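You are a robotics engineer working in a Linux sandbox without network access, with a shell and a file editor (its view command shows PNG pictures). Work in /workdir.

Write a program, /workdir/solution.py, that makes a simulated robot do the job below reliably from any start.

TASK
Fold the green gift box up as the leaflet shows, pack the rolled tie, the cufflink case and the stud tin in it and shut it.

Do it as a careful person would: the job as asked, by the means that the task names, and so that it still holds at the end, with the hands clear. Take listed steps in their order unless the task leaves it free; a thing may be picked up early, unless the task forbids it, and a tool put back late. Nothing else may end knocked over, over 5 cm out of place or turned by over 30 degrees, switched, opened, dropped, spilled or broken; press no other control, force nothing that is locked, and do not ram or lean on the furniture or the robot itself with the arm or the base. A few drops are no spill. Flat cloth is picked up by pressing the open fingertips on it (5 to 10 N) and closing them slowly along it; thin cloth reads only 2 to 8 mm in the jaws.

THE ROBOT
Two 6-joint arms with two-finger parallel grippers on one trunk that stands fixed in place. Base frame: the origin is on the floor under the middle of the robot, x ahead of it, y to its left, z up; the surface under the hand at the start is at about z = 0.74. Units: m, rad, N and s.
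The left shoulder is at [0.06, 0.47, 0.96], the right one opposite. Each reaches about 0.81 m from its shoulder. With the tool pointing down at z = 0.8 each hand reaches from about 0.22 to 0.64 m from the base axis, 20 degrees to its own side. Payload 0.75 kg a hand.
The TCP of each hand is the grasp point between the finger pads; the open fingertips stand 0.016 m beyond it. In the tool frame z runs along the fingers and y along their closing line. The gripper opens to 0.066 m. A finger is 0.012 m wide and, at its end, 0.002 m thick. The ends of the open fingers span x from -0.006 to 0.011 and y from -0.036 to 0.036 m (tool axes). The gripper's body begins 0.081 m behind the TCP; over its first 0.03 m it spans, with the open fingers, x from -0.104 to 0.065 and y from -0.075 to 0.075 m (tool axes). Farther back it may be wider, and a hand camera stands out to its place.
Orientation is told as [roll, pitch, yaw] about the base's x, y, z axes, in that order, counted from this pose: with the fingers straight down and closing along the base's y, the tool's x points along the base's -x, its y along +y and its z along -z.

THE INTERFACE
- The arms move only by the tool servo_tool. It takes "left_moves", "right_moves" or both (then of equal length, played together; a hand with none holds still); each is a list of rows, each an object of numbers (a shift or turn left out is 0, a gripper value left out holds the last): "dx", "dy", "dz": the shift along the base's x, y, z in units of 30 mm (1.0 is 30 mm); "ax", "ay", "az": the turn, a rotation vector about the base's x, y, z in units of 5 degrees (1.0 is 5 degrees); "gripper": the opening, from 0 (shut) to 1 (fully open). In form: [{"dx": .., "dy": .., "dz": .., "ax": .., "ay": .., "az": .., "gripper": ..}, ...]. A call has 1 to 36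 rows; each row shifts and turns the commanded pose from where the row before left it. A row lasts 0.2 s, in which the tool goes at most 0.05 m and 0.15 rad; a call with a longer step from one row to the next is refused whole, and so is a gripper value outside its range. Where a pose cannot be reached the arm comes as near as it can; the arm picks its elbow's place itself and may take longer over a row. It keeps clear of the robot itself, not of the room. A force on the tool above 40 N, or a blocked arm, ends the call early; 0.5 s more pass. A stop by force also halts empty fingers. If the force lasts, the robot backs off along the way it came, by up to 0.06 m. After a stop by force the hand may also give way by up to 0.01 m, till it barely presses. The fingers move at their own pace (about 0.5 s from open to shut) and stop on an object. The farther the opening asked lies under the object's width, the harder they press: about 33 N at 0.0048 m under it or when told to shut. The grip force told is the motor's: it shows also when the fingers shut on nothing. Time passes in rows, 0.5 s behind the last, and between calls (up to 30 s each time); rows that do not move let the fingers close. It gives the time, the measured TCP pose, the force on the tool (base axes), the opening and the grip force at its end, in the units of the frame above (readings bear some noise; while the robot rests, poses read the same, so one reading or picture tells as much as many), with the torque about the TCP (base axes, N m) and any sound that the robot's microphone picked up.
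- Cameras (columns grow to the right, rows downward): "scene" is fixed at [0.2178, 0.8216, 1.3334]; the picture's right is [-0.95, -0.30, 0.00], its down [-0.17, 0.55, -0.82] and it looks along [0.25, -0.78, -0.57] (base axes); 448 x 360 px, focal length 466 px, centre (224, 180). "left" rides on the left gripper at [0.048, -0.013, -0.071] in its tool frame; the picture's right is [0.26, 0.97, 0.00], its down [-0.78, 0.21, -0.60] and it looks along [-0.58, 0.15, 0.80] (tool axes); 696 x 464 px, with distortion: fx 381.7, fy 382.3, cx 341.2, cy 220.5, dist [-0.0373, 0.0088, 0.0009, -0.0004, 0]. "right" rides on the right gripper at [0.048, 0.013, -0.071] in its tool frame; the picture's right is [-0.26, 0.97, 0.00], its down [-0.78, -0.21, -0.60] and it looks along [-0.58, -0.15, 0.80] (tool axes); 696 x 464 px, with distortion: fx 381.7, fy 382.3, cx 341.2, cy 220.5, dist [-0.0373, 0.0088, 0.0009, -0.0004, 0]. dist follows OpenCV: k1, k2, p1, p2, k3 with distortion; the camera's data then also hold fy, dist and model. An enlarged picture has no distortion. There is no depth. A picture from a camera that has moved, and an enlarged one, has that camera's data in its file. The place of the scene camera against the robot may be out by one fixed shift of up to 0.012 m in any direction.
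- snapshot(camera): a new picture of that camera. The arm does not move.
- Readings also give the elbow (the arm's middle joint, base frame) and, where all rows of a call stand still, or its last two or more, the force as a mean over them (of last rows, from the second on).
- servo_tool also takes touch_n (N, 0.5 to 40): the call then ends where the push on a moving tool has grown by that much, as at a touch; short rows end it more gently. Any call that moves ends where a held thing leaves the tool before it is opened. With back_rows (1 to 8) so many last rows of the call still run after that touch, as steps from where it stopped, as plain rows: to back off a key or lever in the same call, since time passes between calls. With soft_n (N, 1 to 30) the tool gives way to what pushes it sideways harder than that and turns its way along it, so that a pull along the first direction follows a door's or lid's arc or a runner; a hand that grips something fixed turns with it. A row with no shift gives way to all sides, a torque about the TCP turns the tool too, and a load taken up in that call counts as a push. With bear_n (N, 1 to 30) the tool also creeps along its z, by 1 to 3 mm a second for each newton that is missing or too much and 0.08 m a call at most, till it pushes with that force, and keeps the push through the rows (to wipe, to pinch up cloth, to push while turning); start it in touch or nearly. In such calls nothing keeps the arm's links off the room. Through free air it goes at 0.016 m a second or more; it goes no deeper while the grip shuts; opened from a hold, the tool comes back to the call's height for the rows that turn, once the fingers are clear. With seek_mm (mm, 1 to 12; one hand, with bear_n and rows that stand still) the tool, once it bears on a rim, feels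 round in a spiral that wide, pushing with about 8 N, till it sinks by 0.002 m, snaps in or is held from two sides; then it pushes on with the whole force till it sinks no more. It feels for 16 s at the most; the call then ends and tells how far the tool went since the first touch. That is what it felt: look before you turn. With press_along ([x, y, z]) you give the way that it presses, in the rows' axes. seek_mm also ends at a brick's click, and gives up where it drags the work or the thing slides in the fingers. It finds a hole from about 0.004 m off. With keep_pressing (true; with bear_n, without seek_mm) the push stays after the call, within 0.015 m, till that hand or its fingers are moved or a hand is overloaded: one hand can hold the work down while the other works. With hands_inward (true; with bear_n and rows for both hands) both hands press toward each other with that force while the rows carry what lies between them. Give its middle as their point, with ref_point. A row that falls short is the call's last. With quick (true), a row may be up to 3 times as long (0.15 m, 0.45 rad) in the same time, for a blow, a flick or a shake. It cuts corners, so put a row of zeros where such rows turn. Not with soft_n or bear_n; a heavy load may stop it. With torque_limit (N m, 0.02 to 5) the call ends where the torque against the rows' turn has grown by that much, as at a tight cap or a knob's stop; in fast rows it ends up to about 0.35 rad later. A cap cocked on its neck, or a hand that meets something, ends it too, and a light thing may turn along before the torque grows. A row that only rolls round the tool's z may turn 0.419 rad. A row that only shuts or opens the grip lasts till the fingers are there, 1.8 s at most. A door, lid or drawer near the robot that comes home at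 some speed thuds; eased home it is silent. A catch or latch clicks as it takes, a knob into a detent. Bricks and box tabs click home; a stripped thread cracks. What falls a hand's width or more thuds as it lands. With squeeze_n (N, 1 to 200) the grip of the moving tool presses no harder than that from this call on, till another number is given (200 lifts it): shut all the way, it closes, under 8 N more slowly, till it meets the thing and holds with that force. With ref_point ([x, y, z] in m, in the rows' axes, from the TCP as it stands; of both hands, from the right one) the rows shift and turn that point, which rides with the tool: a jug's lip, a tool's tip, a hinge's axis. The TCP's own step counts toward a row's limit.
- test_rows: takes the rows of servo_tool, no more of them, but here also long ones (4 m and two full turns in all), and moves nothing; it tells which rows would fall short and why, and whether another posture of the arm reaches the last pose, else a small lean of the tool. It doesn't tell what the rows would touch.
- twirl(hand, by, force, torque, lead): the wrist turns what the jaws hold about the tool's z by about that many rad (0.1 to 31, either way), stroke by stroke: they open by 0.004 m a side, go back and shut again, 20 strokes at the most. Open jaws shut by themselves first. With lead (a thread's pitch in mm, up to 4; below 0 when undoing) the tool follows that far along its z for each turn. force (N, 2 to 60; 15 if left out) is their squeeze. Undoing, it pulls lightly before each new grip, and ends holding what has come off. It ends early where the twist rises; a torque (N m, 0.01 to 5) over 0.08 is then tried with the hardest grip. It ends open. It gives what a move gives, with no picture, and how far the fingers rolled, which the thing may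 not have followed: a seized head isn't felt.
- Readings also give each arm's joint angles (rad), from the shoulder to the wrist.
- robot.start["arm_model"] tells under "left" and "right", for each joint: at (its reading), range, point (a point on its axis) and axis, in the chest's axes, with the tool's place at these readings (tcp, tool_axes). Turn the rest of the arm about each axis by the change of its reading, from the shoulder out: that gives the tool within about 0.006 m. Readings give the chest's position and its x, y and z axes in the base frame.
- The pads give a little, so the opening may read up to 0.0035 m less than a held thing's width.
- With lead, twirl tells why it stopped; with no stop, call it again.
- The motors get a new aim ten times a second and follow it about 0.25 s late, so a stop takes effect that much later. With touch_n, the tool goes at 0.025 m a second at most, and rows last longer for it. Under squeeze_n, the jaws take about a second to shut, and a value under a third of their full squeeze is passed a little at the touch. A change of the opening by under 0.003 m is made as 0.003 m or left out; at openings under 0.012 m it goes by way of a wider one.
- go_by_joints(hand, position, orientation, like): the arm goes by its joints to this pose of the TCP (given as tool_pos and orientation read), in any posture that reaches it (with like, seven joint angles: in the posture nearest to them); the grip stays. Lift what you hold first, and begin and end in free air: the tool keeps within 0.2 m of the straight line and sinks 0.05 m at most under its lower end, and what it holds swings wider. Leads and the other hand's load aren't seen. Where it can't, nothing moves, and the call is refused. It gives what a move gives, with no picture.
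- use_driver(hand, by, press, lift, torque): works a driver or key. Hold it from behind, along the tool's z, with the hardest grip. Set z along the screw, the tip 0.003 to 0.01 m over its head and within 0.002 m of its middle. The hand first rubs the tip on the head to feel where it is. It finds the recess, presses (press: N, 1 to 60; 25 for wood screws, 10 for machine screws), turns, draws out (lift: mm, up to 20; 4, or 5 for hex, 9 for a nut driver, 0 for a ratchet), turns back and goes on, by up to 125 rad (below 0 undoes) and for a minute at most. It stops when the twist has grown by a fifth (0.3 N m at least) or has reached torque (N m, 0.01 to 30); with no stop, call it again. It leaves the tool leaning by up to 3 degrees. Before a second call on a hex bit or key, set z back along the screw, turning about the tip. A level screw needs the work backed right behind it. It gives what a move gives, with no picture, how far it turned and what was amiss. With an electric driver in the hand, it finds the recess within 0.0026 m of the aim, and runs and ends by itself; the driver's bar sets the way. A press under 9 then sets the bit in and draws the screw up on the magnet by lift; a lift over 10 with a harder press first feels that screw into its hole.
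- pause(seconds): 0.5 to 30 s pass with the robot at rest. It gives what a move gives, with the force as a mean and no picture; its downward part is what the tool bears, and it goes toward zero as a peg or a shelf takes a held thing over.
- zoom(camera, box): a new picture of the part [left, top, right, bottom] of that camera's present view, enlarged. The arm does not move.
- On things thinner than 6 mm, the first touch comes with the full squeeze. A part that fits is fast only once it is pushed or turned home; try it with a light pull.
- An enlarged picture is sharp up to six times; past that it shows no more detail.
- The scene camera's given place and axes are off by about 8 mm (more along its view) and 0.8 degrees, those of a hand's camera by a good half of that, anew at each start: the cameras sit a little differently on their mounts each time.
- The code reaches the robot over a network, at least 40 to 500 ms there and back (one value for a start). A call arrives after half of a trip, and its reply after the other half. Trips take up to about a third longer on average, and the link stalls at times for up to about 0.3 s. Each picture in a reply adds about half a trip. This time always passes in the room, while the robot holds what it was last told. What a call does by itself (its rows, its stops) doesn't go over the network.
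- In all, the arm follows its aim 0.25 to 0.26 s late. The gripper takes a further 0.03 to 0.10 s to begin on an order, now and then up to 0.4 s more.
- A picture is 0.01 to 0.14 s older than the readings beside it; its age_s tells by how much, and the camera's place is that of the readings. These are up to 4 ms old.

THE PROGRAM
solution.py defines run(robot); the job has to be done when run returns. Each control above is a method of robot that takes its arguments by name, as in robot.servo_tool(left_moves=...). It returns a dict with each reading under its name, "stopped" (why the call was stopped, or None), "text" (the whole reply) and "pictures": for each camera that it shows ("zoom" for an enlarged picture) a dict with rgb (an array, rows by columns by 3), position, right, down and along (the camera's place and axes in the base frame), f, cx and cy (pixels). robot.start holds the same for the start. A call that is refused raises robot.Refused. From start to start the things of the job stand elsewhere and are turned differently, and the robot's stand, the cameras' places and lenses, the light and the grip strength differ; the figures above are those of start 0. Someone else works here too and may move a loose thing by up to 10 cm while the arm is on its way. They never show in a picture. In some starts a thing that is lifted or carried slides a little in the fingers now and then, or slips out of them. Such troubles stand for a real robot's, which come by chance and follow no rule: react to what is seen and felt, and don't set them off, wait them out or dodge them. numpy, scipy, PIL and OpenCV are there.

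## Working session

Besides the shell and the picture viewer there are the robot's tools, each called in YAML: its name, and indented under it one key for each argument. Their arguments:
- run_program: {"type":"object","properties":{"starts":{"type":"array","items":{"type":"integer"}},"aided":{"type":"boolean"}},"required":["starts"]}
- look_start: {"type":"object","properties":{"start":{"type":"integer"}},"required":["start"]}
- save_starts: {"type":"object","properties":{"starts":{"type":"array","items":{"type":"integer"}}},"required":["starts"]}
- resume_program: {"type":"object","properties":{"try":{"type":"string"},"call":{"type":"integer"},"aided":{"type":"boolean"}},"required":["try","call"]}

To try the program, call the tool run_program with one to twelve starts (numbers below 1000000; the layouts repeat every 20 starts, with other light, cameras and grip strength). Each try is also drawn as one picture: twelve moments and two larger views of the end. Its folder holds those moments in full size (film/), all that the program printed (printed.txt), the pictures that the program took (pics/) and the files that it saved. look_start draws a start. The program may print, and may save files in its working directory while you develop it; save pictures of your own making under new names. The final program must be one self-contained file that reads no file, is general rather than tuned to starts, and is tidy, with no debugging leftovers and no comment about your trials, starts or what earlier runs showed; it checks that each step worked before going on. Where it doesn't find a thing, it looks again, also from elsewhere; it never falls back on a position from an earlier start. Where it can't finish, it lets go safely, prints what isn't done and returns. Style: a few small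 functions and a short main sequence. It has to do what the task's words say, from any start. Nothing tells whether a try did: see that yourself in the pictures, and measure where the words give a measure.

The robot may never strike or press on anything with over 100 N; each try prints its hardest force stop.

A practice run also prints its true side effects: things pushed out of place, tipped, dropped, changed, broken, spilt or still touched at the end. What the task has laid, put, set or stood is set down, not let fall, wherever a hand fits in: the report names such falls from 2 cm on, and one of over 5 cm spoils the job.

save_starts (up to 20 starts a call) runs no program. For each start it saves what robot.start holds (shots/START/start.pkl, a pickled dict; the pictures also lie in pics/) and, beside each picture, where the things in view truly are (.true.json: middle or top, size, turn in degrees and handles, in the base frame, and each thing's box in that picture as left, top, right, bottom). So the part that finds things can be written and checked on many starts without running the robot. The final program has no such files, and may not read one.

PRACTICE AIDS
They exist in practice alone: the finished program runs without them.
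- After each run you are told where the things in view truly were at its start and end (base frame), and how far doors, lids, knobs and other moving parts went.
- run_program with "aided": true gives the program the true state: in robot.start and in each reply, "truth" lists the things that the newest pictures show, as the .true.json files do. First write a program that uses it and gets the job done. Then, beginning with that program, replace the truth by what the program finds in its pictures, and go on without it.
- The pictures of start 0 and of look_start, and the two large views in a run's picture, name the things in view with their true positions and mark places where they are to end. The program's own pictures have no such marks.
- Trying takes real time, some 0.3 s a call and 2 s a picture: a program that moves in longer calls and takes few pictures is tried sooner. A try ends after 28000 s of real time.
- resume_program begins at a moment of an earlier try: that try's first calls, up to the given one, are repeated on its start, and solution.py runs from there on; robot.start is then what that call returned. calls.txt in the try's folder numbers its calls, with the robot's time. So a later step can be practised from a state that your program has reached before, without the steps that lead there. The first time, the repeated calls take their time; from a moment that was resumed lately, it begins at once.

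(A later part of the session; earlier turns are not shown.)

```bash
cd /workdir; cat dev/xp.py dev/fold.py dev/fold3.py dev/fold5.py solution.py
```

```text
"""helpers for physics experiments (aided, start 18)"""
import sys, pickle; sys.path.insert(0,'/workdir/dev')
from motion import *
from lib0 import truth, tr
np.set_printoptions(precision=1, suppress=True, linewidth=170)
LOG=[]
class X(Rig):
    def __init__(s, robot):
        robot.start.setdefault('arm_model', pickle.load(open('/workdir/shots/18/start.pkl','rb'))['arm_model'])
        super().__init__(robot)
        s.left.offset=np.radians([-0.1,-0.1,0.21,0.4,-0.26,1.21]); s.right.offset=np.radians([1.17,0.17,-0.09,-2.98,-0.3,-1.72])
        s.sc=pickle.load(open('/workdir/shots/18/start.pkl','rb'))['pictures']['scene']
        s.frame()
    def frame(s):
        b=truth(s.reply)['box']; s.B=turn(UP*np.radians(b['yaw'])); s.o=np.array([b['centre'][0]*1000,b['centre'][1]*1000,740])
    def W(s,*p): return s.o+s.B@np.array(p,float)
    def tips(s,arm):
        R,p=arm.pose(); return [s.B.T@(p+R@[0,k*arm.width/2,TIP]-s.o) for k in (-1,1)]
    def say(s,arm,tag):
        print(tag,*s.tips(arm),'w %.1f g %.0f'%(arm.width,s.reply[arm.side+'_grip_force']),'F',s.B.T@arm.force,s.reply['stopped'] or '','|',tr(s.reply), ' '.join(l for l in s.reply['text'].split('\n') if 'ound' in l or 'click' in l))
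    def snap(s,cam,tag='',at=None,w=40):
        if at is None: r=s.robot.snapshot(camera=cam); pic=r['pictures'][cam]
        else:
            p=s.sc; d=at/1000-p['position']; c=np.array([p['cx']+p['f']*d@p['right']/(d@p['along']),p['cy']+p['f']*d@p['down']/(d@p['along'])])
            x0=int(np.clip(c[0]-w*1.245,0,448-2.49*w)); y0=int(np.clip(c[1]-w,0,360-2*w)); r=s.robot.zoom(camera=cam,box=[x0,y0,int(x0+2.49*w),y0+2*w]); pic=r['pictures']['zoom']
        s.reply['truth']=r.get('truth'); LOG.append(dict(cam=cam,pic=pic,tag=tag,truth=r.get('truth'),q={a.side:a.q for a in s.arms},w={a.side:a.width for a in s.arms}))
    def dump(s): pickle.dump(LOG,open('log.pkl','wb'))
def tool(closing, pointing=-UP):
    z=np.array(pointing,float); z/=np.linalg.norm(z); y=np.array(closing,float); y-=z*(y@z); y/=np.linalg.norm(y); return np.c_[np.cross(y,z),y,z]
def zoom(s,cam,box,tag=''):
    r=s.robot.zoom(camera=cam,box=box); s.reply['truth']=r.get('truth'); LOG.append(dict(cam=cam,pic=r['pictures']['zoom'],tag=tag))
X.zoom=zoom
import builtins
OUT=open('out.txt','w')
def print(*a): builtins.print(*a,file=OUT,flush=True)
KNOWN={}
def ang(s,name):
    KNOWN.update({k:t['now'] for k,t in truth(s.reply).items() if 'now' in t}); return KNOWN.get(name,0.)
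X.ang=ang
from card import PANELS, NAMES, panel_frames
TRUE={'side-':'left side','side+':'right side','fear-':'left front ear','fear+':'right front ear','bear-':'left back ear','bear+':'right back ear','front':'front wall','top':'wall top','inner':'inner wall','back':'back wall','lid':'lid','wing-':'left lid wing','wing+':'right lid wing','flap':'lid flap'}
def angles(s,**over):
    A={n:s.ang(TRUE[n]) if n in TRUE else 0. for n in NAMES}; A.update({k.replace('P','+').replace('M','-'):v for k,v in over.items()}); return A
def spot(s,name,p,A):
    R,t=panel_frames([A[n] for n in NAMES])[name]; return s.o+s.B@(R@np.array(p,float)+t), s.B@R
def best(s,arm,R,p):
    """nearest posture for R or its half turn"""
    out=[]
    for F in (np.eye(3),np.diag([-1.,-1,1])):
        for d in (0,3,-3):
            seed=arm.q.copy(); seed[5]=np.clip(seed[5]+d,-3,3); q=arm.solve(R@F,p,seed)
            if q is not None: out.append((np.abs(q-arm.q).max(),R@F,q))
    return min(out,key=lambda t:t[0])[1:]
def goto(s,arm,R,p,grip):
    for d in (0,3,-3):
        seed=arm.q.copy(); seed[5]=np.clip(seed[5]+d,-3,3); q=arm.solve(R,p,seed)
        if q is not None: return s.swing(arm,q,grip)
    raise Trouble('reach %s'%p)
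def hold(s,h,uv,closing,lean_to,lean,N=20,w=66,z=3):
    Rh=tool(closing,-UP*np.cos(np.radians(lean))-lean_to*np.sin(np.radians(lean))); z+=5.5*np.sin(np.radians(lean))
    HP=lambda dz:(Rh,s.W(*uv,z+dz)-Rh@[0,0,TIP],w)
    s.goto(h,*HP(70)); s.follow(h,[HP(5)]); s.follow(h,[HP(0)],pace=3,push=-UP*N); s.say(h,'hold'); s.ease(h); s.say(h,'eased')
def rise(s,arm,dz=70,grip=None):
    R,p=arm.pose(); g=arm.grip if grip is None else grip; s.follow(arm,[(R,p,arm.grip)],pace=3); s.follow(arm,[(R,p+UP*dz,g)],pace=10)
def lift(s,a,name,uv,out,L,strokes,flip=1,lean=0,Fy=9,extra=7,verbose=False):
    H=s.W(*uv,0); axis=np.cross(out,UP)
    R=turn(out*np.radians(lean))@turn(axis*np.radians(-3))@tool(out*flip); f=np.sign(R[:,1]@out); at=(0,33*f,TIP)
    P=lambda a_,z:(R,H+out*a_+UP*z-R@at,66)
    s.goto(a,*P(L+7,70))
    for ths in strokes:
        rest=s.ang(TRUE[name]); gap=0.8*L*np.sin(np.radians(rest))
        s.follow(a,[P(L+7,3)]); s.follow(a,[P(L+5,0)],pace=2,push=-UP*3,at=at)
        s.follow(a,[P(L,0)],pace=2,push=-UP*2-out*12,at=at)
        for th in ths:
            t=np.radians(th); F=min(Fy,Fy/21*(th-rest)); tang=-out*np.sin(t)+UP*np.cos(t)
            S=min(14,F/np.sin(t)) if th>30 else 14
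            push=-out*S+UP*(1.2*F-S*np.sin(t))/np.cos(t) if th<55 else tang*(F*0.6+np.interp(th,[130,150],[0,extra]))
            below=np.interp(th,[30,90],[gap,9])
            A=L*np.cos(t)+1.5*np.sin(t) if th<=90 else (L-9)*np.cos(t)+1.5
            s.follow(a,[P(A,L*np.sin(t)-below if th<=90 else (L-9)*np.sin(t)+1.5-1.5*np.cos(t))],pace=3,push=push,at=at)
            if verbose: s.say(a,f'arc {th}')
        s.say(a,f'end {th}')
        if th<90: s.follow(a,[P(L+8,L*np.sin(t)-below-4)],pace=5)
        else: s.follow(a,[P(-0.6*L,L*0.9),P(0,L+8),P(15,L+15)],pace=6)
        s.say(a,'back')
X.angles,X.spot,X.best,X.goto,X.hold,X.rise,X.lift=angles,spot,best,goto,hold,rise,lift

def play(s,*a,**k):
    ok=Rig.play(s,*a,**k)
    if not ok and not k.get('touch_n'): s.say(a[0],'STOP'); s.dump(); raise Trouble(s.reply['stopped'])
    return ok
X.play=play

def ear(s,a,name,R,to=165,verbose=False):
    sg=1 if name[-1]=='+' else -1; vv=-116 if name[0]=='f' else 111; A=s.angles()
    def E(al,z=0):
        p,Q=s.spot(name,(sg*137.5,vv,0),{**A,name:al}); n=-Q[:,2]*[1,1,0]; n/=np.linalg.norm(n)
        return R,p+n*8+UP*(z-18+TIP),0
    s.goto(a,*E(-20,50)); s.follow(a,[E(-20)])
    s.follow(a,[E(x) for x in np.linspace(-20,to,14)[1:]],pace=6); s.say(a,f'ear {name}')
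    s.follow(a,[E(to-25,12),E(to-40,50)],pace=6); s.say(a,'   off')
X.ear=ear
def shove(r,h,vc,side,along,N=18,mu=0.7,lean=20,gain=1.0,w=66):
    """press at (0,vc), move it by side (along u) and along (v), turning about the natural pivot"""
    r.frame(); u,v,_=r.B.T; sg=1 if h is r.left else -1
    psi=-side*(vc-65)/((vc-65)**2+167**2)*gain
    r.hold(h,(0,vc),u,v*sg,lean,N=N,w=w)
    R0,p0=h.pose(h.goal); c=r.W(0,vc,0); d=u*side+v*along; way=d/np.linalg.norm(d)
    o0,y0=r.o,np.arctan2(u[1],u[0])
    for k in (0,1):
        Q=turn(UP*psi*k); r.follow(h,[(Q@R0,c+d*k+Q@(p0-c),w)],pace=8,push=-UP*N+way*mu*N)
    r.say(h,'dragged'); r.follow(h,[(Q@R0,c+d*k+Q@(p0-c),w)],pace=6,push=-UP*N); r.rise(h,50); r.frame()
    print('  asked',d[:2],np.degrees(psi).round(1),'got',(r.W(0,vc,0)-c)[:2],np.degrees(np.arctan2(r.B[1,0],r.B[0,0])-y0).round(1))
X.shove=shove
"""aided physics development of the whole job, second edition"""
from xp import *
import clear
U,V=np.eye(3)[:2]
def unit(a): a=np.array(a,float); return a/np.linalg.norm(a)
def leaning(way,deg): return turn(np.cross(UP,unit(way))*np.radians(deg))
def rad(d): return np.radians(d)
TRACE=[]
class Job(X):
    def dump(s): X.dump(s); pickle.dump(TRACE,open('trace.pkl','wb'))
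    near={}; skip=()
    def play(s,arm,joints,grips,*a,**k):
        A=s.angles(); other=s.other(arm)
        for q,g in list(zip(joints,grips))[::-3]:
            for key,(d,what) in clear.report({arm.side:(*arm.pose(q),g),other.side:(*other.pose(),other.width)},s.o,s.B,A,s.skip).items():
                if d<s.near.get(key,(20,))[0]: s.near[key]=(d,what)
        ok=Rig.play(s,arm,joints,grips,*a,**k); ok or s.say(arm,'STOP'); TRACE.append((arm.side,arm.q,arm.aim.copy(),arm.force,np.array(s.reply[arm.side+'_torque']),arm.load,arm.sense)); s.calls+=(len(joints)-1)//36+1; return ok
    calls=0
    def note(s,tag):
        print(f'== {tag} t={s.reply["time"]}',tr(s.reply),'|',' '.join(f'{k} {d:.0f} {w};' for k,(d,w) in s.near.items())); s.near={}; s.skip=()
    def other(s,arm): return s.left if arm is s.right else s.right
    def look(s): s.frame()
    def home(s,arm):
        sg=1 if arm is s.left else -1; s.reach(arm,DOWN,np.array([300,sg*300,1000.]),arm.grip)
    def reach(s,arm,R,p,grip,high=130):
        R0,p0=arm.pose(arm.goal)
        if p0[2]<TABLE+high-10: s.follow(arm,[(R0,np.r_[p0[:2],TABLE+high],arm.grip)],pace=20)
        s.goto(arm,R,np.r_[p[:2],max(TABLE+high,p[2])],grip)
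        if p[2]<TABLE+high: s.follow(arm,[(R,p,grip)],pace=15)
    def pin(s,arm,uv,N=20,lean=25,z=3,way=None,shove=0):
        c=s.W(*uv,z+1.5); to=(arm.points[1]-c)*[1,1,0] if way is None else way
        R=leaning(to,lean)@tool(np.cross(UP,-to)); p=c-R@[0,0,TIP]
        s.reach(arm,R,p+UP*8,0); s.follow(arm,[(R,p,0)],pace=3,push=-UP*N,squeeze_n=10)
        if np.any(shove): s.follow(arm,[(R,p,0)],pace=3,push=-UP*N+shove)
        s.ease(arm)
    def unpin(s,arm):
        R,p=arm.pose(); s.follow(arm,[(R,p,arm.grip)],pace=3); s.follow(arm,[(R,p+UP*30,arm.grip)],pace=10)
    def bring(s,x,y,yaw,ends=(-105,230),middle=55):
        for _ in range(7):
            s.look(); B=turn(UP*rad(yaw)); err=lambda vc:s.B.T@(np.array([x,y,TABLE])+B@[0,vc,0]-s.W(0,vc,0))
            front,lid,mid=err(ends[0]),err(ends[1]),err(middle)
            twist=abs(front[0]-lid[0])
            if twist<18 and abs(err(0)[0])<5 and abs(err(0)[1])<12: return s.note('brought')
            vc=middle if twist<max(18,0.5*np.linalg.norm(mid)) else ends[0] if abs(front[0])>abs(lid[0]) else ends[1]
            d=s.B@err(vc)*1.07; c=s.W(0,vc,0); arm=s.left if c[1]+d[1]/2>0 else s.right; s.home(s.other(arm))
            psi=-err(vc)[0]*(vc-65)/((vc-65)**2+167**2)*0.8
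            to=(arm.points[1]-c)*[1,1,0]; sg=np.sign(to@s.B[:,1]); R=leaning(s.B[:,1]*sg,15)@tool(s.B[:,0]*sg); p=c+UP*4.5-R@[0,0,TIP]; Q=turn(UP*psi)
            s.reach(arm,R,p+UP*8,66); push=-UP*18+unit(d)*12
            s.follow(arm,[(R,p,66)],pace=3,push=-UP*18); s.follow(arm,[(R,p,66),(Q@R,c+d+Q@(p-c),66)],pace=8,push=push); s.unpin(arm); s.note(f'dragged {vc} {d[:2]}')
    def ear(s,name,to=165,pin=None,lean=25):
        s.look(); sg=1 if name[-1]=='+' else -1; front=name[0]=='f'; vv=-116 if front else 111; A=s.angles(); a=s.right if front else s.left; e=-1 if front else 1
        R=tool(s.B[:,1])
        def E(al,z=0):
            p,Q=s.spot(name,(sg*137.5,vv,0),{**A,name:al}); n=unit(-Q[:,2]*[1,1,0])
            return R,p+n*8+UP*(z-18+TIP),0
        s.reach(a,*E(A[name]-20,0))
        if pin: s.pin(s.other(a),pin,lean=lean)
        s.follow(a,[E(x) for x in np.linspace(A[name]-20,to,14)[1:]],pace=6); s.say(a,f'ear {name}')
        s.follow(a,[E(to-25,12),E(to-40,50)],pace=6); s.note(name)
    def edge(s,name,along,facing):
        s.look(); _,pt,way,_=PANELS[name]; out=s.B@[*way,0]; H=s.W(*(np.array(pt)+np.abs(way[::-1])*along),0)
        R0=tool(out); R0=R0 if R0[:,0]@facing<0 else tool(-out)
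        return out,H,np.cross(out,UP),R0,np.sign(R0[:,1]@out)
    def nick(s,a,name,along,L,facing,N=15,f0=5,f=13,roll=21,dphi=0,verbose=False):
        out,H,axis,R0,g=s.edge(name,along,facing)
        def P(phi,w,edge,dz=0,grip=None):
            R=turn(axis*rad(phi+dphi))@R0; z=max(3,-w*np.sin(rad(phi)))
            return R,H+out*(edge-w)+UP*(z+dz)-R@[0,-g*w/2,TIP],w if grip is None else grip
        say=lambda t:s.say(a,t) if verbose else 0
        s.reach(a,*P(-5,66,L+6,8))
        s.follow(a,[P(-5,66,L+6)],pace=3,push=-UP*8,at=(0,g*33,TIP)); say('down')
        s.follow(a,[P(-5,66,L-4)],pace=2,push=-UP*8-out*8,at=(0,g*33,TIP)); say('dragged')
        s.follow(a,[P(0,64,L-8,grip=0)],pace=1.2,push=-UP*N-out*N*0.55,at=(0,-g*31,TIP),squeeze_n=f0) if not setattr(a,'grip',0) else 0; say('landed'); w=a.width
        s.follow(a,[P(0,w,L-9,grip=0)],pace=30,push=-UP*N-out*N*0.55,at=(0,-g*31,TIP),squeeze_n=f); say('firm')
        for phi in ((7,14,roll) if verbose else (roll,)):
            s.follow(a,[P(phi,w,L-9-phi/5,grip=0)],pace=3,push=-UP*N-out*N*0.55,at=(0,-g*31,TIP)); say('rolled')
        top=s.ang(TRUE[name]); w2=a.width
        s.follow(a,[P(4,w,L-13,grip=0)],pace=6,push=-UP*8,at=(0,-g*31,TIP),squeeze_n=5); s.follow(a,[P(4,w,L-13,grip=66)],pace=40); s.follow(a,[P(4,w,L-13,30,grip=66)],pace=10); 
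        print('NICK',name,dict(N=N,f0=f0,f=f,dphi=dphi),'w %.1f %.1f'%(w,w2),'top',top,'rest',s.ang(TRUE[name]),tr(s.reply)[:34])
    def sweep(s,a,name,along,L,to,facing,pin,lean=25,extra=7,N=17,S=12,verbose=False):
        out,H,axis,R0,g=s.edge(name,along,facing); R=turn(axis*rad(-3))@R0; at=(0,33*g,TIP); T=lambda a_,z:(R,H+out*a_+UP*z-R@at,66)
        rest=s.ang(TRUE[name]); gap=L*np.sin(rad(rest)); e=L*np.cos(rad(rest)); z0=max(0,gap-12)
        s.reach(a,*T(e+8,z0+8)); s.pin(s.other(a),pin,lean=lean,N=N); s.say(s.other(a),'pin')
        s.follow(a,[T(e+6,z0)],pace=2,push=-UP*3*(z0==0),at=at)
        s.follow(a,[T(e,z0)],pace=2,push=-UP*2*(z0==0)-out*(S-2),at=at)
        for th in [t for t in (20,30,40,50,60,75,90,105,120,135,150,165) if rest+5<t<to-5]+[to]:
            t=rad(th); tang=-out*np.sin(t)+UP*np.cos(t)
            push=-out*np.interp(th,[35,75],[S,S/2])+UP*np.interp(th,[30,60],[3,0]) if th<=90 else tang*np.interp(th,[130,150],[S/2,S/2+extra])
            below=np.interp(th,[30,90],[gap-z0,9])
            s.follow(a,[T(L*np.cos(t)+1.5*np.sin(t),L*np.sin(t)-below) if th<=90 else T((L-9)*np.cos(t)+1.5*np.sin(t),(L-9)*np.sin(t)+1.5-1.5*np.cos(t))],pace=4,push=push,at=at)
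            if th in (30,90,to) or verbose: s.say(a,f'arc {th}')
        s.follow(a,[T(L*np.cos(rad(min(to,135)))+3,L*0.8),T(-0.3*L,L+8),T(10,L+15)] if to>100 else [T(25,L-5),T(35,L+10)],pace=7); s.unpin(s.other(a)); s.note(name)
    def crease(s,a,name,along,L,to,facing,pin,pose,want,**k):
        for _ in range(4):
            rest=s.ang(TRUE[name])
            if rest>want: return
            s.bring(*pose); s.home(s.other(a))
            if rest<3.5: s.nick(a,name,along,L,facing,f=15)
            if s.ang(TRUE[name])>=3.5: s.sweep(a,name,along,L,to,facing,pin,**k)
    def pry(s,a,name,along,L,facing,pin,N=17,f=11,S=16,top=32,lean=25,verbose=False):
        out,H,axis,R0,g=s.edge(name,along,facing); R=turn(axis*rad(-4))@R0; at=(0,33*g,TIP); T=lambda a_,z,grip=66:(R,H+out*a_+UP*z-R@at,grip)
        say=lambda t:s.say(a,t) if verbose else 0
        s.reach(a,*T(L+6,8)); s.pin(s.other(a),pin,lean=lean,N=N,shove=out*6); s.say(s.other(a),'pin') if verbose else 0
        s.follow(a,[T(L+6,0)],pace=2,push=-UP*6,at=at); say('down')
        s.follow(a,[T(L,0)],pace=2,push=-UP*6-out*S,at=at); say('pushed')
        s.clasp(a,0,rows=3,squeeze_n=f); say('squeezed'); w=a.width; res=[]
        E=lambda th:T(L*np.cos(rad(th)),L*np.sin(rad(th)),0)
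        for th in ((8,16,24,top) if verbose else (top,)):
            s.follow(a,[E(t) for t in np.linspace(s.ang(TRUE[name]) if verbose else 0,th,4)[1:]],pace=2.5,push=UP*2-out*S,at=at); say('lift')
        print('PRY',name,dict(N=N,f=f,S=S),'w %.1f %.1f'%(w,a.width),'top',s.ang(TRUE[name]),'F',a.force,s.other(a).force,tr(s.reply)[:34])
        s.follow(a,[E(top)[:2]+(a.width,)],pace=50); s.follow(a,[T(L+8,L*0.4,66)],pace=10); s.unpin(a); s.unpin(s.other(a)); s.note('rest')
"""aided physics development of the whole job, third edition"""
from fold import *
import fold
class Job(fold.Job):
    def pin(s,arm,uv,N=17,lean=25,z=3,shove=0):
        c=s.W(*uv,z+1.5); sg=1 if arm is s.left else -1
        R=leaning(s.B[:,1]*sg,lean)@tool(s.B[:,0]*sg); p=c-R@[0,0,TIP]
        s.reach(arm,R,p+UP*8,0); s.follow(arm,[(R,p,0)],pace=3,push=-UP*N,squeeze_n=10)
        if np.any(shove): s.follow(arm,[(R,p,0)],pace=3,push=-UP*N+shove)
        s.ease(arm)
    def pry(s,a,name,along,L,facing,pin,S=15,f=9.5,top=30,lean=25,verbose=False):
        out,H,axis,R0,g=s.edge(name,along,facing); R=turn(axis*rad(-4))@R0; at=(0,33*g,TIP); T=lambda a_,z,grip=66:(R,H+out*a_+UP*z-R@at,grip)
        say=lambda t,a=a:s.say(a,t) if verbose else 0
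        s.reach(a,*T(L+6,8)); s.follow(a,[T(L+6,0)],pace=2,push=-UP*10,at=at); s.ease(a); say('down')
        s.pin(s.other(a),pin,lean=lean,shove=out*S*0.55); say('pin',s.other(a))
        s.follow(a,[T(L,0)],pace=2,push=-UP*13-out*S,at=at); say('pushed')
        s.clasp(a,0,rows=3,squeeze_n=f); w=a.width; say('squeezed')
        E=lambda th:T(L*np.cos(rad(th)),L*np.sin(rad(th)),0)
        for ths in ([[t] for t in np.linspace(0,top,7)[1:]] if verbose else [np.linspace(0,top,4)[1:]]):
            s.follow(a,[E(t) for t in ths],pace=2.5,push=UP*2-out*S,at=at); say('lift')
        print('PRY',name,'w %.1f %.1f'%(w,a.width),'F',a.force,s.other(a).force,tr(s.reply))
        s.follow(a,[E(top)[:2]+(a.width,)],pace=50); s.follow(a,[T(L+8,L*0.4,66)],pace=10); s.unpin(a); s.unpin(s.other(a)); s.note('pried')
    def crease(s,a,name,L,facing,pose,first,second,to,**k):
        for i in range(4):
            if s.ang(TRUE[name])>10: break
            s.bring(*pose); s.home(s.other(a)); s.pry(a,name,first[0],L,facing,first[1],**k)
        s.sweep(a,name,second[0],L,to,facing,second[1])
    def sweep(s,a,name,along,L,to,facing,pin,lean=25,extra=7,S=9,verbose=False):
        out,H,axis,R0,g=s.edge(name,along,facing); R=turn(axis*rad(-3))@R0; at=(0,33*g,TIP); T=lambda a_,z:(R,H+out*a_+UP*z-R@at,66)
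        rest=s.ang(TRUE[name]); gap=L*np.sin(rad(rest)); e=L*np.cos(rad(rest)); z0=max(0,gap-12)
        s.reach(a,*T(e+10,z0+8)); s.pin(s.other(a),pin,lean=lean)
        s.follow(a,[T(e+8,z0)],pace=3); s.follow(a,[T(e,z0)],pace=3,push=-out*S,at=at)
        for th in [t for t in (20,30,40,50,60,75,90,105,120,135,150,165) if rest+5<t<to-5]+[to]:
            t=rad(th); tang=-out*np.sin(t)+UP*np.cos(t)
            push=-out*np.interp(th,[45,75],[S,S*0.6])+UP*np.interp(th,[30,60],[3,0]) if th<=90 else tang*np.interp(th,[130,150],[S*0.6,S*0.6+extra])
            below=np.interp(th,[45,90],[gap-z0,9])
            s.follow(a,[T(L*np.cos(t)+1.5*np.sin(t),L*np.sin(t)-below) if th<=90 else T((L-9)*np.cos(t)+1.5*np.sin(t),(L-9)*np.sin(t)+1.5-1.5*np.cos(t))],pace=4,push=push,at=at)
            if th in (90,to) or verbose: s.say(a,f'arc {th}')
        s.follow(a,[T(L*np.cos(rad(min(to,135)))+3,L*0.8),T(-0.3*L,L+8),T(10,L+15)] if to>100 else [T(0.5*L,L*0.8),T(L*0.9,L*0.7),T(L*0.9,L*1.2)],pace=7); s.unpin(s.other(a)); s.note(name)
    def ear(s,name,to=158,verbose=False):
        s.look(); sg=1 if name[-1]=='+' else -1; e=-1 if name[0]=='f' else 1; a=s.right if e<0 else s.left
        def E(al,flip,off=0,z=31,grip=5):
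            d=s.B@[-sg*np.sin(rad(al)),e*np.cos(rad(al)),0]; R=tool(np.cross(UP,d)*flip)
            return R,s.W(sg*(91.5+off),e*78.3,z+TIP)+d*36,grip
        def cost(flip):
            for seed in (0,3,-3):
                q=a.q.copy(); q[5]=np.clip(q[5]+seed,-3,3); qs=[]
                for al in np.linspace(0,to,9):
                    q=a.solve(*E(al,flip)[:2],q)
                    if q is None: break
                    qs.append(q)
                else: return max(abs(q[5]) for q in qs)
            return 99
        flip=min((1,-1),key=cost); print('flip',flip,cost(1),cost(-1))
        s.reach(a,*E(0,flip,14,31,62)); s.follow(a,[E(0,flip,0,31,5)],pace=6); s.say(a,'gripped') if verbose else 0
        s.follow(a,[E(x,flip) for x in np.linspace(0,to,12)[1:]],pace=12); s.say(a,f'ear {name}')
        s.follow(a,[E(110,flip),E(80,flip,grip=24),E(80,flip,z=65,grip=24)],pace=12); s.note(name)
    def roll(s,verbose=True):
        s.look(); a=s.right; u,v,_=s.B.T; R=tool(v); g=np.sign(R[:,1]@v)
        T=lambda vv,z,w=46:(R,s.W(0,vv-w/2,z+TIP),w)
        rest=s.ang('front wall'); E=lambda th:T(-81.5-101.7*np.cos(rad(th))-8,101.7*np.sin(rad(th))-13)
        R_,p,w=E(rest); s.reach(a,R_,p-v*12,w); s.pin(s.left,(0,40))
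        s.follow(a,[E(t) for t in np.linspace(rest,90,4)],pace=6,push=v*2); s.say(a,'upright')
        for b in (15,30,45,60,75,90):
            t=rad(b); F=np.interp(b,[15,30,90],[8,11,6]); s.follow(a,[T(-81.5+39*np.sin(t)-3*np.cos(t),51.2+39*np.cos(t))],pace=4,push=F*(v*np.cos(t)-UP*np.sin(t))); s.say(a,f'over {b}')
            if b in (45,90): s.snap('scene','',s.W(0,-70,40),45)
        for c in (15,30,45,60,75,90):
            t=rad(c); vv=-74.7+32*np.cos(t)+1.5*np.sin(t); s.follow(a,[T(vv,49.7-32*np.sin(t)+1.5*np.cos(t),max(9,vv+85))],pace=4,push=-UP*np.interp(c,[15,30,75],[10,10,0])); s.say(a,f'down {c}')
            if c in (45,90): s.snap('scene','',s.W(0,-70,40),45)
        s.clasp(a,0,squeeze_n=20); s.say(a,'squeezed')
        s.clasp(a,30); s.unpin(a); s.unpin(s.left); s.note('rolled')
"""aided physics development, fifth edition"""
from fold4 import *
import fold4
e2=lambda t:np.array([-np.cos(rad(t)),np.sin(rad(t))])
def linkage(al,wt,iw,d,Mf=0,Mt=0):
    h0=np.array([-81.5,1.5]); h1=h0+48.2*e2(al); h2=h1+6.8*e2(al+wt); P=h2+d*e2(al+wt+iw)+1.5*e2(al+wt+iw-90)
    arm=lambda h:np.array([P[1]-h[1],h[0]-P[0]])/1000
    return P,np.linalg.solve([arm(h0),arm(h1 if wt<95 else h2)],[Mf,Mt]) if Mt else np.zeros(2)
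class Job(fold4.Job):
    def strip(s,S=12,verbose=False):
        a=s.right; out,H,axis,R0,g=s.edge('front',0,U); L=101.7; u,v,_=s.B.T
        def T(vv,z,phi=-3,w=66):
            R=turn(axis*rad(phi))@R0; return R,s.W(0,vv,z)-R@(0,w/2*g,TIP),w
        at=(0,33*g,TIP); E=lambda th,below=0,**k:T(-81.5-L*np.cos(rad(th))-1.5*np.sin(rad(th)),L*np.sin(rad(th))-below,**k)
        s.reach(a,*T(-190,8)); s.follow(a,[T(-190,0)],pace=2,push=-UP*8,at=at); s.ease(a); s.pin(s.left,(0,60),lean=35)
        for th in (19,45):
            s.follow(a,[T(-190,0)],pace=6,push=-UP*8,at=at); s.follow(a,[E(0)],pace=2,push=-UP*9+v*S,at=at); s.say(a,'pushed')
            s.follow(a,[E(t) for t in np.linspace(0,th,5)[1:]],pace=4,push=v*S+UP*2,at=at); s.say(a,f'{th}')
            if th<30: s.follow(a,[T(-192,22)],pace=8); s.say(a,'back')
        if s.ang('front wall')<15: s.unpin(a); s.unpin(s.left); return False
        s.follow(a,[E(60,3,phi=-7),E(75,7,phi=-11),E(95,10,phi=-15)],pace=5,push=v*3,at=at); s.say(a,'top')
        s.follow(a,[E(60,8,phi=-25),T(-175,75,-32)],pace=9); s.say(a,'released'); return True
    def wrench(s):
        a=s.right; out,H,axis,R0,g=s.edge('front',0,U)
        def G(al,ab,w=5,depth=0):
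            R=turn(axis*rad(ab-90))@R0; P=np.array([-81.5,1.5])+48.2*e2(al)+(4+depth)*e2(ab); return R,s.W(0,*P)-R@(0,0,TIP),w
        s.follow(a,[G(46,56,60,40),G(46,56,50),G(46,56)],pace=7); s.say(a,'straddled')
        for al,ab in ((22,85),(12,104)):
            s.follow(a,[G(al,ab)],pace=6,push=-UP*6); s.say(a,f'wrench {al} {ab}')
        s.snap('scene','',s.W(0,-70,40),35)
        s.follow(a,[G(22,70),G(24,66,30),G(24,66,40,60)],pace=8); s.note('wrenched')
    def tuck(s,steps,d=33,verbose=True,snaps=()):
        s.look(); a=s.right; u,v,_=s.B.T; R=tool(v)
        def state(al,wt,iw,Mf=0,Mt=0):
            P,F=linkage(al,wt,iw,d,Mf,Mt); w=np.clip(P[0]+90,12,60) if wt+iw>100 else 56
            return (R,s.W(0,P[0]-w/2,P[1]+TIP),w),v*F[0]+UP*F[1]
        (R_,p,w),_=state(s.ang('front wall'),s.ang('wall top'),s.ang('inner wall'))
        s.reach(a,R_,p-v*16,w)
        for i,st in enumerate(steps):
            T,F=state(*st); ok=s.follow(a,[T],pace=4,push=F); s.say(a,f'{st} {(s.B.T@(T[1]-s.o)+[0,T[2]/2,-TIP])[1:]} {(s.B.T@F)[1:]}')
            if not ok: break
            if i in snaps: s.snap('scene','',s.W(0,-70,40),35)
        ok and s.clasp(a,0,squeeze_n=8); s.say(a,'squeezed'); s.snap('scene','',s.W(0,-70,40),35)
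        s.clasp(a,50,squeeze_n=30); s.say(a,'opened'); s.unpin(a); s.unpin(s.left); s.note('rolled')
import sys,os; sys.path.insert(0,'/workdir/dev')
from fold5 import *
def run(robot):
    r=Job(robot); L,R=r.left,r.right; u,v,_=r.B.T; R.grip=R.width; L.grip=0
    Q=leaning(v,15)@tool(u); r.reach(L,Q,r.W(35,-5,50),66); r.zoom('left',[190,120,490,320]); r.reach(L,Q,r.W(0,100,150),66); r.home(L)
    Q=tool(v); P=lambda z,w:(Q,r.W(0,-78,z+TIP),w)
    r.reach(R,*P(12,30))
    def sounds(): return [l for l in r.reply['text'].split('\n') if 'lick' in l or 'ound' in l]
    for f in (18,30,12,8,5,3):
        r.clasp(R,0,squeeze_n=f); r.say(R,f'squeeze {f} {sounds()}')
    r.follow(R,[P(8,0)],pace=2,push=-UP*12); r.say(R,f'down {sounds()}')
    r.clasp(R,30); r.say(R,'open'); r.unpin(R); r.home(R); r.frame()
    Q=leaning(v,15)@tool(u); r.reach(L,Q,r.W(35,-5,50),66); r.zoom('left',[190,120,490,320]); r.reach(L,Q,r.W(0,100,150),66); r.home(L)
    r.note('end')
    r.dump()
```

```bash
cd /workdir; cat dev/card.py dev/clear.py dev/lib0.py dev/show.sh dev/mont.py; cat runs/053_start18/out.txt; ls runs | tail -5; ls start0/pics
```

```text
import cv2
import numpy as np
from scipy.spatial.transform import Rotation as Rot

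THICK = 3.0


def mirrored(half):
    return half + [(-u, v) for u, v in half[::-1]]


def blank_panels():
    """name: (parent, a point of the crease, the way from the crease to the free edge, convex outline)"""
    panels = {
        'floor': (None, (0, 0), (0, 1), mirrored([(91.5, -81.5), (91.5, 81.5)])),
        'front': ('floor', (0, -81.5), (0, -1), mirrored([(91.5, -129.7), (91.5, -81.5)])),
        'top': ('front', (0, -129.7), (0, -1), mirrored([(88.5, -136.5), (88.5, -129.7)])),
        'inner': ('top', (0, -136.5), (0, -1), mirrored([(85.6, -183.2), (88.5, -136.5)])),
        'back': ('floor', (0, 81.5), (0, 1), mirrored([(91.5, 81.5), (91.5, 129.5)])),
        'lid': ('back', (0, 129.5), (0, 1), mirrored([(87.5, 129.5), (87.5, 282.8)])),
        'flap': ('lid', (0, 282.8), (0, 1), mirrored([(82, 282.8), (70.3, 322.2)]))}
    for s, n in ((-1, '-'), (1, '+')):
        for name, parent, point, way, outline in (
                ('side', 'floor', (91.5, 0), (1, 0), [(91.5, -80), (139.5, -80), (139.5, 78.3), (91.5, 78.3)]),
                ('fear', 'side' + n, (0, -78.3), (0, -1), [(94.7, -78.3), (94.7, -138.8), (127.4, -138.8), (137.5, -119), (137.5, -78.3)]),
                ('bear', 'side' + n, (0, 78.3), (0, 1), [(94.7, 78.3), (94.7, 133), (127.5, 133), (137.5, 113), (137.5, 78.3)]),
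                ('wing', 'lid', (86.9, 0), (1, 0), [(86.9, 135), (98.6, 139.1), (110, 150), (119.3, 164.4), (126.8, 179.5), (126.8, 260.6), (86.9, 276)]),
                ('tab', 'inner', (0, -183.2), (0, -1), [(32, -183.2), (34, -186.1), (65, -186.1), (67, -183.2)])):
            panels[name + n] = (parent, (s * point[0], point[1]), (s * way[0], way[1]), [(s * u, v) for u, v in outline])
    return panels


PANELS = blank_panels()
NAMES = list(PANELS)


def turn(vector):
    return Rot.from_rotvec(vector).as_matrix()


def panel_frames(angles):
    """Where each panel is in the box frame (mm), as (R, t) applied to its flat place."""
    frames = {None: (np.eye(3), np.zeros(3))}
    for (name, (parent, point, way, _)), angle in zip(PANELS.items(), angles):
        R = turn(np.cross([*way, 0], [0, 0, 1]) * np.radians(angle))
        hinge = np.array([*point, THICK / 2])
        Rp, tp = frames[parent]
        frames[name] = (Rp @ R, Rp @ (hinge - R @ hinge) + tp)
    return frames


def slab(outline):
    pts = np.array(outline, float)
    n = (np.roll(pts, -1, 0) - pts) @ np.array([[0, -1], [1, 0]])
    n *= (np.sign(((pts - pts.mean(0)) * n).sum(1)) / np.linalg.norm(n, axis=1))[:, None]
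    return np.vstack([np.c_[n, 0 * n[:, 0]], [0, 0, 1], [0, 0, -1]]), np.r_[(n * pts).sum(1), THICK, 0]


SLABS = [slab(p[3]) for p in PANELS.values()]


def cast(frames, origin, rays):
    """Depth along each ray to the card, the panel and the face that it meets there."""
    depth, which, face = np.full(len(rays), np.inf), np.full(len(rays), -1), np.zeros(len(rays), int)
    for i, (normals, offsets) in enumerate(SLABS):
        R, t = frames[NAMES[i]]
        rate = rays @ R @ normals.T + 1e-12
        at = (offsets + 0.15 - normals @ (R.T @ (origin - t))) / rate
        entering = np.where(rate < 0, at, -np.inf)
        near, far = entering.max(1), np.where(rate > 0, at, np.inf).min(1)
        hit = (near < far) & (near > 0) & (near < depth)
        depth[hit], which[hit], face[hit] = near[hit], i, (entering.argmax(1) - len(offsets))[hit]
    return depth, which, face


def rim_samples(spacing=4.0):
    out = []
    for i, (_, _, _, outline) in enumerate(PANELS.values()):
        pts = np.array(outline, float)
        for a, b in zip(pts, np.roll(pts, -1, 0)):
            length = np.linalg.norm(b - a)
            n = int(length / spacing)
            out += [[i, *(a + (b - a) * (k + 0.5) / n), z, *(b - a) / length, 0] for k in range(n) for z in (0, THICK)]
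    out = np.array(out)
    return out[:, 0].astype(int), out[:, 1:4], out[:, 4:]


RIM_PANEL, RIM_POINT, RIM_ALONG = rim_samples()


def placed(frames, panel, points):
    R, t = (np.array([frames[n][k] for n in NAMES]) for k in (0, 1))
    return np.einsum('nij,nj->ni', R[panel], points) + t[panel]


class Photo:
    """An undistorted, white-balanced picture."""

    def __init__(self, pic):
        self.K = np.array([[pic['f'], 0, pic['cx'] - OFF], [0, pic.get('fy', pic['f']), pic['cy'] - OFF], [0, 0, 1]])
        rgb = np.asarray(pic['rgb'])
        if 'dist' in pic:
            rgb = cv2.undistort(rgb, self.K, np.array(pic['dist'], float))
        self.raw = rgb
        rgb = cv2.GaussianBlur(rgb.astype(np.float32), (0, 0), 0.8)
        low = rgb.min(2)
        pale = (low > 0.75 * np.percentile(low, 98)) & (low > 0.7 * rgb.max(2))
        white = np.median(rgb[pale], 0) if pale.sum() > 500 else np.full(3, 200.0)
        self.rgb = rgb / white.astype(np.float32)
        r, g, b = np.moveaxis(self.rgb, 2, 0)
        self.green = (g - r) / (g + r + 0.1)
        axes = np.array([pic['right'], pic['down'], pic['along']]).T
        self.given = (Rot.from_matrix(axes).as_matrix(), 1000 * np.array(pic['position']))

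    def pixels(self, camera, points):
        c = (points - camera[1]) @ camera[0]
        return (c / np.maximum(c[:, 2:], 1.0) @ self.K.T)[:, :2]

    def rays(self, camera, pixels):
        return np.c_[pixels, np.ones(len(pixels))] @ np.linalg.inv(self.K).T @ camera[0].T

    def sample(self, image, px):
        return cv2.remap(image, px[..., 0].astype(np.float32), px[..., 1].astype(np.float32), cv2.INTER_LINEAR)


OFF = 0.5


def match_outline(photo, camera, frames, reach):
    """Rim samples on the model's outline, each with the picture's edge next to it and that edge's normal."""
    points = placed(frames, RIM_PANEL, RIM_POINT)
    px = photo.pixels(camera, points)
    depth = (points - camera[1]) @ camera[0][:, 2]
    size = np.array(photo.green.shape[::-1])
    ids = np.flatnonzero((depth > 30) & (px > 4).all(1) & (px < size - 5).all(1))
    px = px[ids]
    along = photo.pixels(camera, placed(frames, RIM_PANEL[ids], RIM_POINT[ids] + RIM_ALONG[ids])) - px
    normal = along[:, ::-1] * [1, -1] / (np.linalg.norm(along, axis=1)[:, None] + 1e-9)
    scale = photo.K[0, 0] / depth[ids]
    on = {d: cast(frames, camera[1], photo.rays(camera, px + normal * d * scale[:, None]))[1] >= 0 for d in (-4, -0.35, 0.35, 4)}
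    outward = (on[-0.35] & ~on[0.35] & ~on[4]).astype(int) - (on[0.35] & ~on[-0.35] & ~on[-4])
    keep = outward != 0
    ids, px, normal, scale = ids[keep], px[keep], (normal * outward[:, None])[keep], scale[keep]
    if not len(ids):
        return ids, px, normal, 0
    steps = np.arange(-reach - 20, reach + 6, dtype=float)
    line = px[:, None] + normal[:, None] * steps[:, None]
    red, green = np.log(photo.sample(photo.rgb[..., 0], line) + 0.1), photo.sample(photo.green, line)
    k = np.arange(20, 20 + 2 * reach + 1)
    slope = red[:, 2:] - red[:, :-2]
    peak = (slope[:, k - 1] >= slope[:, k - 2]) & (slope[:, k - 1] > slope[:, k])
    behind = k[None] - np.clip(THICK * scale + 3, 3, 20).astype(int)[:, None]
    card = np.maximum(np.take_along_axis(green, behind, 1), green[:, k - 3]) > 0.1
    good = peak & card & (green[:, k + 3] < 0.06) & (red[:, k + 2] - red[:, k - 2] > 0.25) & (red[:, k + 3] > np.log(0.5))
    best = k[np.where(good, np.abs(steps[k]), np.inf).argmin(1)]
    a, b, c = (slope[np.arange(len(ids)), best + d] for d in (-2, -1, 0))
    shift = steps[best] + np.clip(0.5 * (a - c) / (a - 2 * b + c - 1e-9), -0.5, 0.5)
    found = good.any(1)
    return ids[found], (px + normal * shift[:, None])[found], normal[found], len(ids)
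"""dev: clearances of the hands (point clouds)"""
import numpy as np
from scipy.spatial import cKDTree
from card import PANELS, NAMES, panel_frames, SLABS
def box(x0,x1,y0,y1,s0,s1,d=7):
    g=[np.linspace(a,b,int(abs(b-a)/d)+2) for a,b in ((x0,x1),(y0,y1),(16-s0,16-s1))]
    P=np.stack(np.meshgrid(*g),-1).reshape(-1,3); return P[((P==P.min(0))|(P==P.max(0))).any(1)]
BODY={'rail':box(-20,20,-75,75,90,112),'cam':box(20,65,-22,22,90,110),'d405':box(-104,-50,-21,21,113,147),'body':box(-35,35,-35,35,112,230,10)}
def cloud(w,s0=0):
    F=[]
    for s in np.arange(s0,88,6.):
        k=min(s,68)/68
        for x in np.linspace(-5.5-21.5*k,5.5+24.5*k,5):
            for y in (w/2+5*(s>62),w/2+1.5+23*min(s,55)/55): F+=[(x,y,16-s),(x,-y,16-s)]
    parts={'finger':np.array(F),**BODY}
    return np.vstack(list(parts.values())),np.concatenate([[k]*len(v) for k,v in parts.items()])
def card_gap(P,angles,skip=()):
    fr=panel_frames([angles.get(n,0) for n in NAMES]); best=(1e9,'',0)
    for n,(N,off) in zip(NAMES,SLABS):
        if n in skip: continue
        R,t=fr[n]; d=(((P-t)@R)@N.T-off).max(1); i=d.argmin()
        if d[i]<best[0]: best=(d[i],n,i)
    return best
def report(poses,o,B,angles,skip=()):
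    """poses: side -> (R,p,w)"""
    out={}; W={}
    for side,(R,p,w) in poses.items():
        P,L=cloud(w,42); P=P@R.T+p; W[side]=P,L
        d,n,i=card_gap((P-o)@B,angles,skip); out[side[0]+'-card']=(d,f'{L[i]}/{n}')
        d=np.maximum(P[:,0]-180,P[:,2]-833); i=d.argmin(); out[side[0]+'-plate']=(d[i],L[i])
        foot=np.where(P[:,1]>-95,np.minimum(488+0.21*(P[:,1]+85),np.where(P[:,1]>50,512-0.05*(P[:,1]-60),1e3)),1e3)
        d=foot+0.6*(P[:,2]-740)-P[:,0]; i=d.argmin(); out[side[0]+'-leaf']=(d[i],L[i])
    d,j=cKDTree(W['left'][0]).query(W['right'][0]); i=d.argmin(); out['hands']=(d[i],f"{W['left'][1][j[i]]}/{W['right'][1][i]}")
    return out
import numpy as np, pickle, cv2
from scipy.spatial.transform import Rotation as Rot
R0 = np.diag([-1.0, 1.0, -1.0])
def rpy(o): return Rot.from_euler('xyz', o).as_matrix() @ R0
def deg(r, p, y): return rpy(np.radians([r, p, y]))
LOG = []; OUT = []; QUIET = True
class Arms:
    def __init__(s, robot):
        s.robot = robot; s.r = robot.start
        s.cmd = {h: s.pose(h) for h in ('left', 'right')}
    def pose(s, h): return np.array(s.r[h + '_tool_pos']), rpy(s.r[h + '_orientation'])
    def rows(s, h, p, R, n, grip=None):
        p0, Ra = s.cmd[h]
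        d = (np.asarray(p) - p0) / n / 0.03; w = np.degrees(Rot.from_matrix(R @ Ra.T).as_rotvec()) / n / 5
        row = dict(dx=d[0], dy=d[1], dz=d[2], ax=w[0], ay=w[1], az=w[2])
        if grip is not None: row['gripper'] = grip
        s.cmd[h] = (np.array(p, float), R)
        return [{k: float(v) for k, v in row.items()}] * n
    def go(s, h, p, R=None, grip=None, step=0.03, tag='', **kw):
        R = s.cmd[h][1] if R is None else R
        n = int(max(1, np.ceil(np.linalg.norm(np.asarray(p) - s.cmd[h][0]) / step), np.ceil(Rot.from_matrix(R @ s.cmd[h][1].T).magnitude() / 0.12)))
        s.r = s.robot.servo_tool(**{h + '_moves': s.rows(h, p, R, n, grip)}, **kw)
        s.show(h, tag)
    def show(s, h, tag=''):
        p, R = s.pose(h)
        (OUT.append if QUIET else print)(' '.join(map(str, (tag, h, 't', s.r['time'], 'cmd', np.round(s.cmd[h][0], 4), 'err mm', np.round((p - s.cmd[h][0]) * 1000, 1), 'deg', np.round(np.degrees(Rot.from_matrix(R @ s.cmd[h][1].T).as_rotvec()), 1), 'F', s.r[h + '_wrist_force'], 'w', s.r[h+'_gripper_width'], s.r['stopped'] or ''))))
    def snap(s, cam, box=None):
        r = s.robot.snapshot(camera=cam) if box is None else s.robot.zoom(camera=cam, box=box)
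        pic = r['pictures'][cam if box is None else 'zoom']
        LOG.append(dict(cam=cam, pic=pic, cmd=dict(s.cmd), r={k: v for k, v in s.r.items() if k != 'pictures'}, truth=r.get('truth')))
        return r
def dump(): pickle.dump(LOG, open('log.pkl', 'wb')); open('out.txt', 'w').write('\n'.join(OUT))
def truth(r):
    return {t['name'].replace('green gift box', '').strip() or 'box': t for t in r.get('truth') or []}
SHORT = {'left side':'LS','right side':'RS','left front ear':'LFe','right front ear':'RFe','left back ear':'LBe','right back ear':'RBe','front wall':'FW','wall top':'WT','inner wall':'IW','back wall':'BW','lid':'Lid','left lid wing':'LW','right lid wing':'RW','lid flap':'Fl'}
def tr(r):
    T = truth(r); s = ''
    if 'box' in T: s = f"box {T['box']['centre']} {T['box']['yaw']} tilt {T['box']['tilt']} "
    return s + ' '.join(f"{v}={T[k]['now']}" for k, v in SHORT.items() if k in T and abs(T[k]['now']) > 0.5)
def frame(r):
    b = truth(r)['box']; a = np.radians(b['yaw'])
    return np.array([b['centre'][0], b['centre'][1], 0.74]), Rot.from_euler('z', a).as_matrix()
def proj(pic, X):
    d = np.asarray(X) - pic['position']
    return np.array([pic['cx'] + pic['f'] * d @ pic['right'] / (d @ pic['along']), pic['cy'] + pic['f'] * d @ pic['down'] / (d @ pic['along'])])
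def look(A, X, w=45):
    c = proj(A.robot.start['pictures']['scene'] if not hasattr(A, 'sc') else A.sc, X)
    x0 = int(np.clip(c[0] - w * 1.245, 0, 448 - 2.49 * w)); y0 = int(np.clip(c[1] - w, 0, 360 - 2 * w))
    return A.snap('scene', [x0, y0, int(x0 + 2.49 * w), y0 + 2 * w])
cat /workdir/runs/$1*/out.txt | sed 's/stopped in row.*measured one/STOPPED/; s/tilt 0//; s/box \[\([0-9.-]*\), \([0-9.-]*\), 0.74[0-9]\]/[\1 \2]/; s/  */ /g' | sed "${2:-}" | cut -c1-${3:-220}
import sys, pickle, numpy as np
from PIL import Image, ImageDraw
def montage(ims, cols, out, scale=1.0, labels=None):
    ims=[Image.fromarray(np.ascontiguousarray(i)) if isinstance(i,np.ndarray) else i for i in ims]
    ims=[i.resize((int(i.width*scale),int(i.height*scale)),Image.LANCZOS) for i in ims] if scale!=1 else ims
    w=max(i.width for i in ims); h=max(i.height for i in ims)
    W=Image.new('RGB',(w*cols,h*((len(ims)+cols-1)//cols)))
    for k,i in enumerate(ims):
        W.paste(i,((k%cols)*w,(k//cols)*h))
        ImageDraw.Draw(W).text(((k%cols)*w+3,(k//cols)*h+3),str(labels[k] if labels else k),fill=(255,255,0),stroke_width=1,stroke_fill=(0,0,0))
    W.save(out)
if __name__=='__main__':
    L=pickle.load(open(sys.argv[1]+'/log.pkl','rb'))
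    cols=int(sys.argv[2]); sc=float(sys.argv[3])
    idx=[int(a) for a in sys.argv[4:]] or list(range(len(L)))
    montage([L[i]['pic']['rgb'] for i in idx],cols,'/tmp/a.png',sc,[f"{i} {L[i].get('tag','')}" for i in idx])
squeeze 18 [] [ -2.1 -85.2  10. ] [ -2.1 -76.7  10. ] w 8.5 g 17 F [-0.2 -0.9  6.8]  | box [0.356, 0.002, 0.742] 1.0 tilt 0 LS=88.5 RS=88.5 RFe=89.6 LBe=67.6 RBe=75.9 FW=89.9 WT=72.1 IW=108.1 
squeeze 30 [] [ -2.  -85.2  10. ] [ -2.  -76.7  10. ] w 8.5 g 17 F [-1.6 -0.5  6.6]  | box [0.356, 0.002, 0.742] 1.0 tilt 0 LS=88.4 RS=88.4 RFe=89.6 LBe=67.6 RBe=75.9 FW=89.9 WT=72.1 IW=108.0 
squeeze 12 [] [ -2.1 -85.3  10. ] [ -2.  -76.6  10. ] w 8.7 g 12 F [ 0.5 -1.1  5.3]  | box [0.356, 0.002, 0.742] 1.0 tilt 0 LS=88.4 RS=88.4 RFe=89.6 LBe=67.6 RBe=75.9 FW=89.9 WT=72.3 IW=107.8 
squeeze 8 [] [ -2.1 -85.4   9.9] [ -2.  -76.5   9.9] w 8.9 g 8 F [-0.4 -1.   6.1]  | box [0.356, 0.002, 0.742] 1.0 tilt 0 LS=88.5 RS=88.5 RFe=89.6 LBe=67.6 RBe=75.9 FW=89.9 WT=72.9 IW=107.3 
squeeze 5 [] [ -2.1 -85.4   9.9] [ -2.  -76.4   9.9] w 9.0 g 6 F [-0.4 -0.8  5.3]  | box [0.356, 0.002, 0.742] 1.0 tilt 0 LS=88.5 RS=88.5 RFe=89.6 LBe=67.6 RBe=75.9 FW=89.8 WT=73.6 IW=106.6 
squeeze 3 [] [ -2.1 -85.5   9.7] [ -2.  -76.3   9.7] w 9.2 g 5 F [-0.5  0.5  5.7]  | box [0.356, 0.002, 0.742] 1.0 tilt 0 LS=88.5 RS=88.5 RFe=89.6 LBe=67.6 RBe=75.9 FW=89.8 WT=74.8 IW=105.5 
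down [] [ -0.8 -86.3   3. ] [ -0.8 -77.1   2.9] w 9.2 g 3 F [-11.7 -12.1  15.4]  | box [0.356, 0.001, 0.741] 1.0 tilt 0 LS=88.7 RS=88.7 RFe=89.6 LBe=67.6 RBe=75.9 FW=89.7 WT=78.4 IW=101.9 
open [  1.7 -97.2   3.7] [  1.5 -68.6   3.2] w 28.6 g 0 F [ -8.5 -11.8  17.6]  | box [0.358, 0.007, 0.741] 1.0 tilt 0 LS=88.7 RS=88.7 RFe=89.6 LBe=67.6 RBe=75.9 FW=89.5 WT=78.3 IW=100.7 
== end t=1009.9 box [0.357, 0.003, 0.742] 1.0 tilt 0 RFe=89.6 LBe=67.6 RBe=75.9 FW=89.5 WT=78.4 IW=100.6 | r-card -1 finger/top;
049_start18
050_start18
051_start18
052_start18
053_start18
000_left.json
000_left.png
000_right.json
000_right.png
000_scene.json
000_scene.png
```

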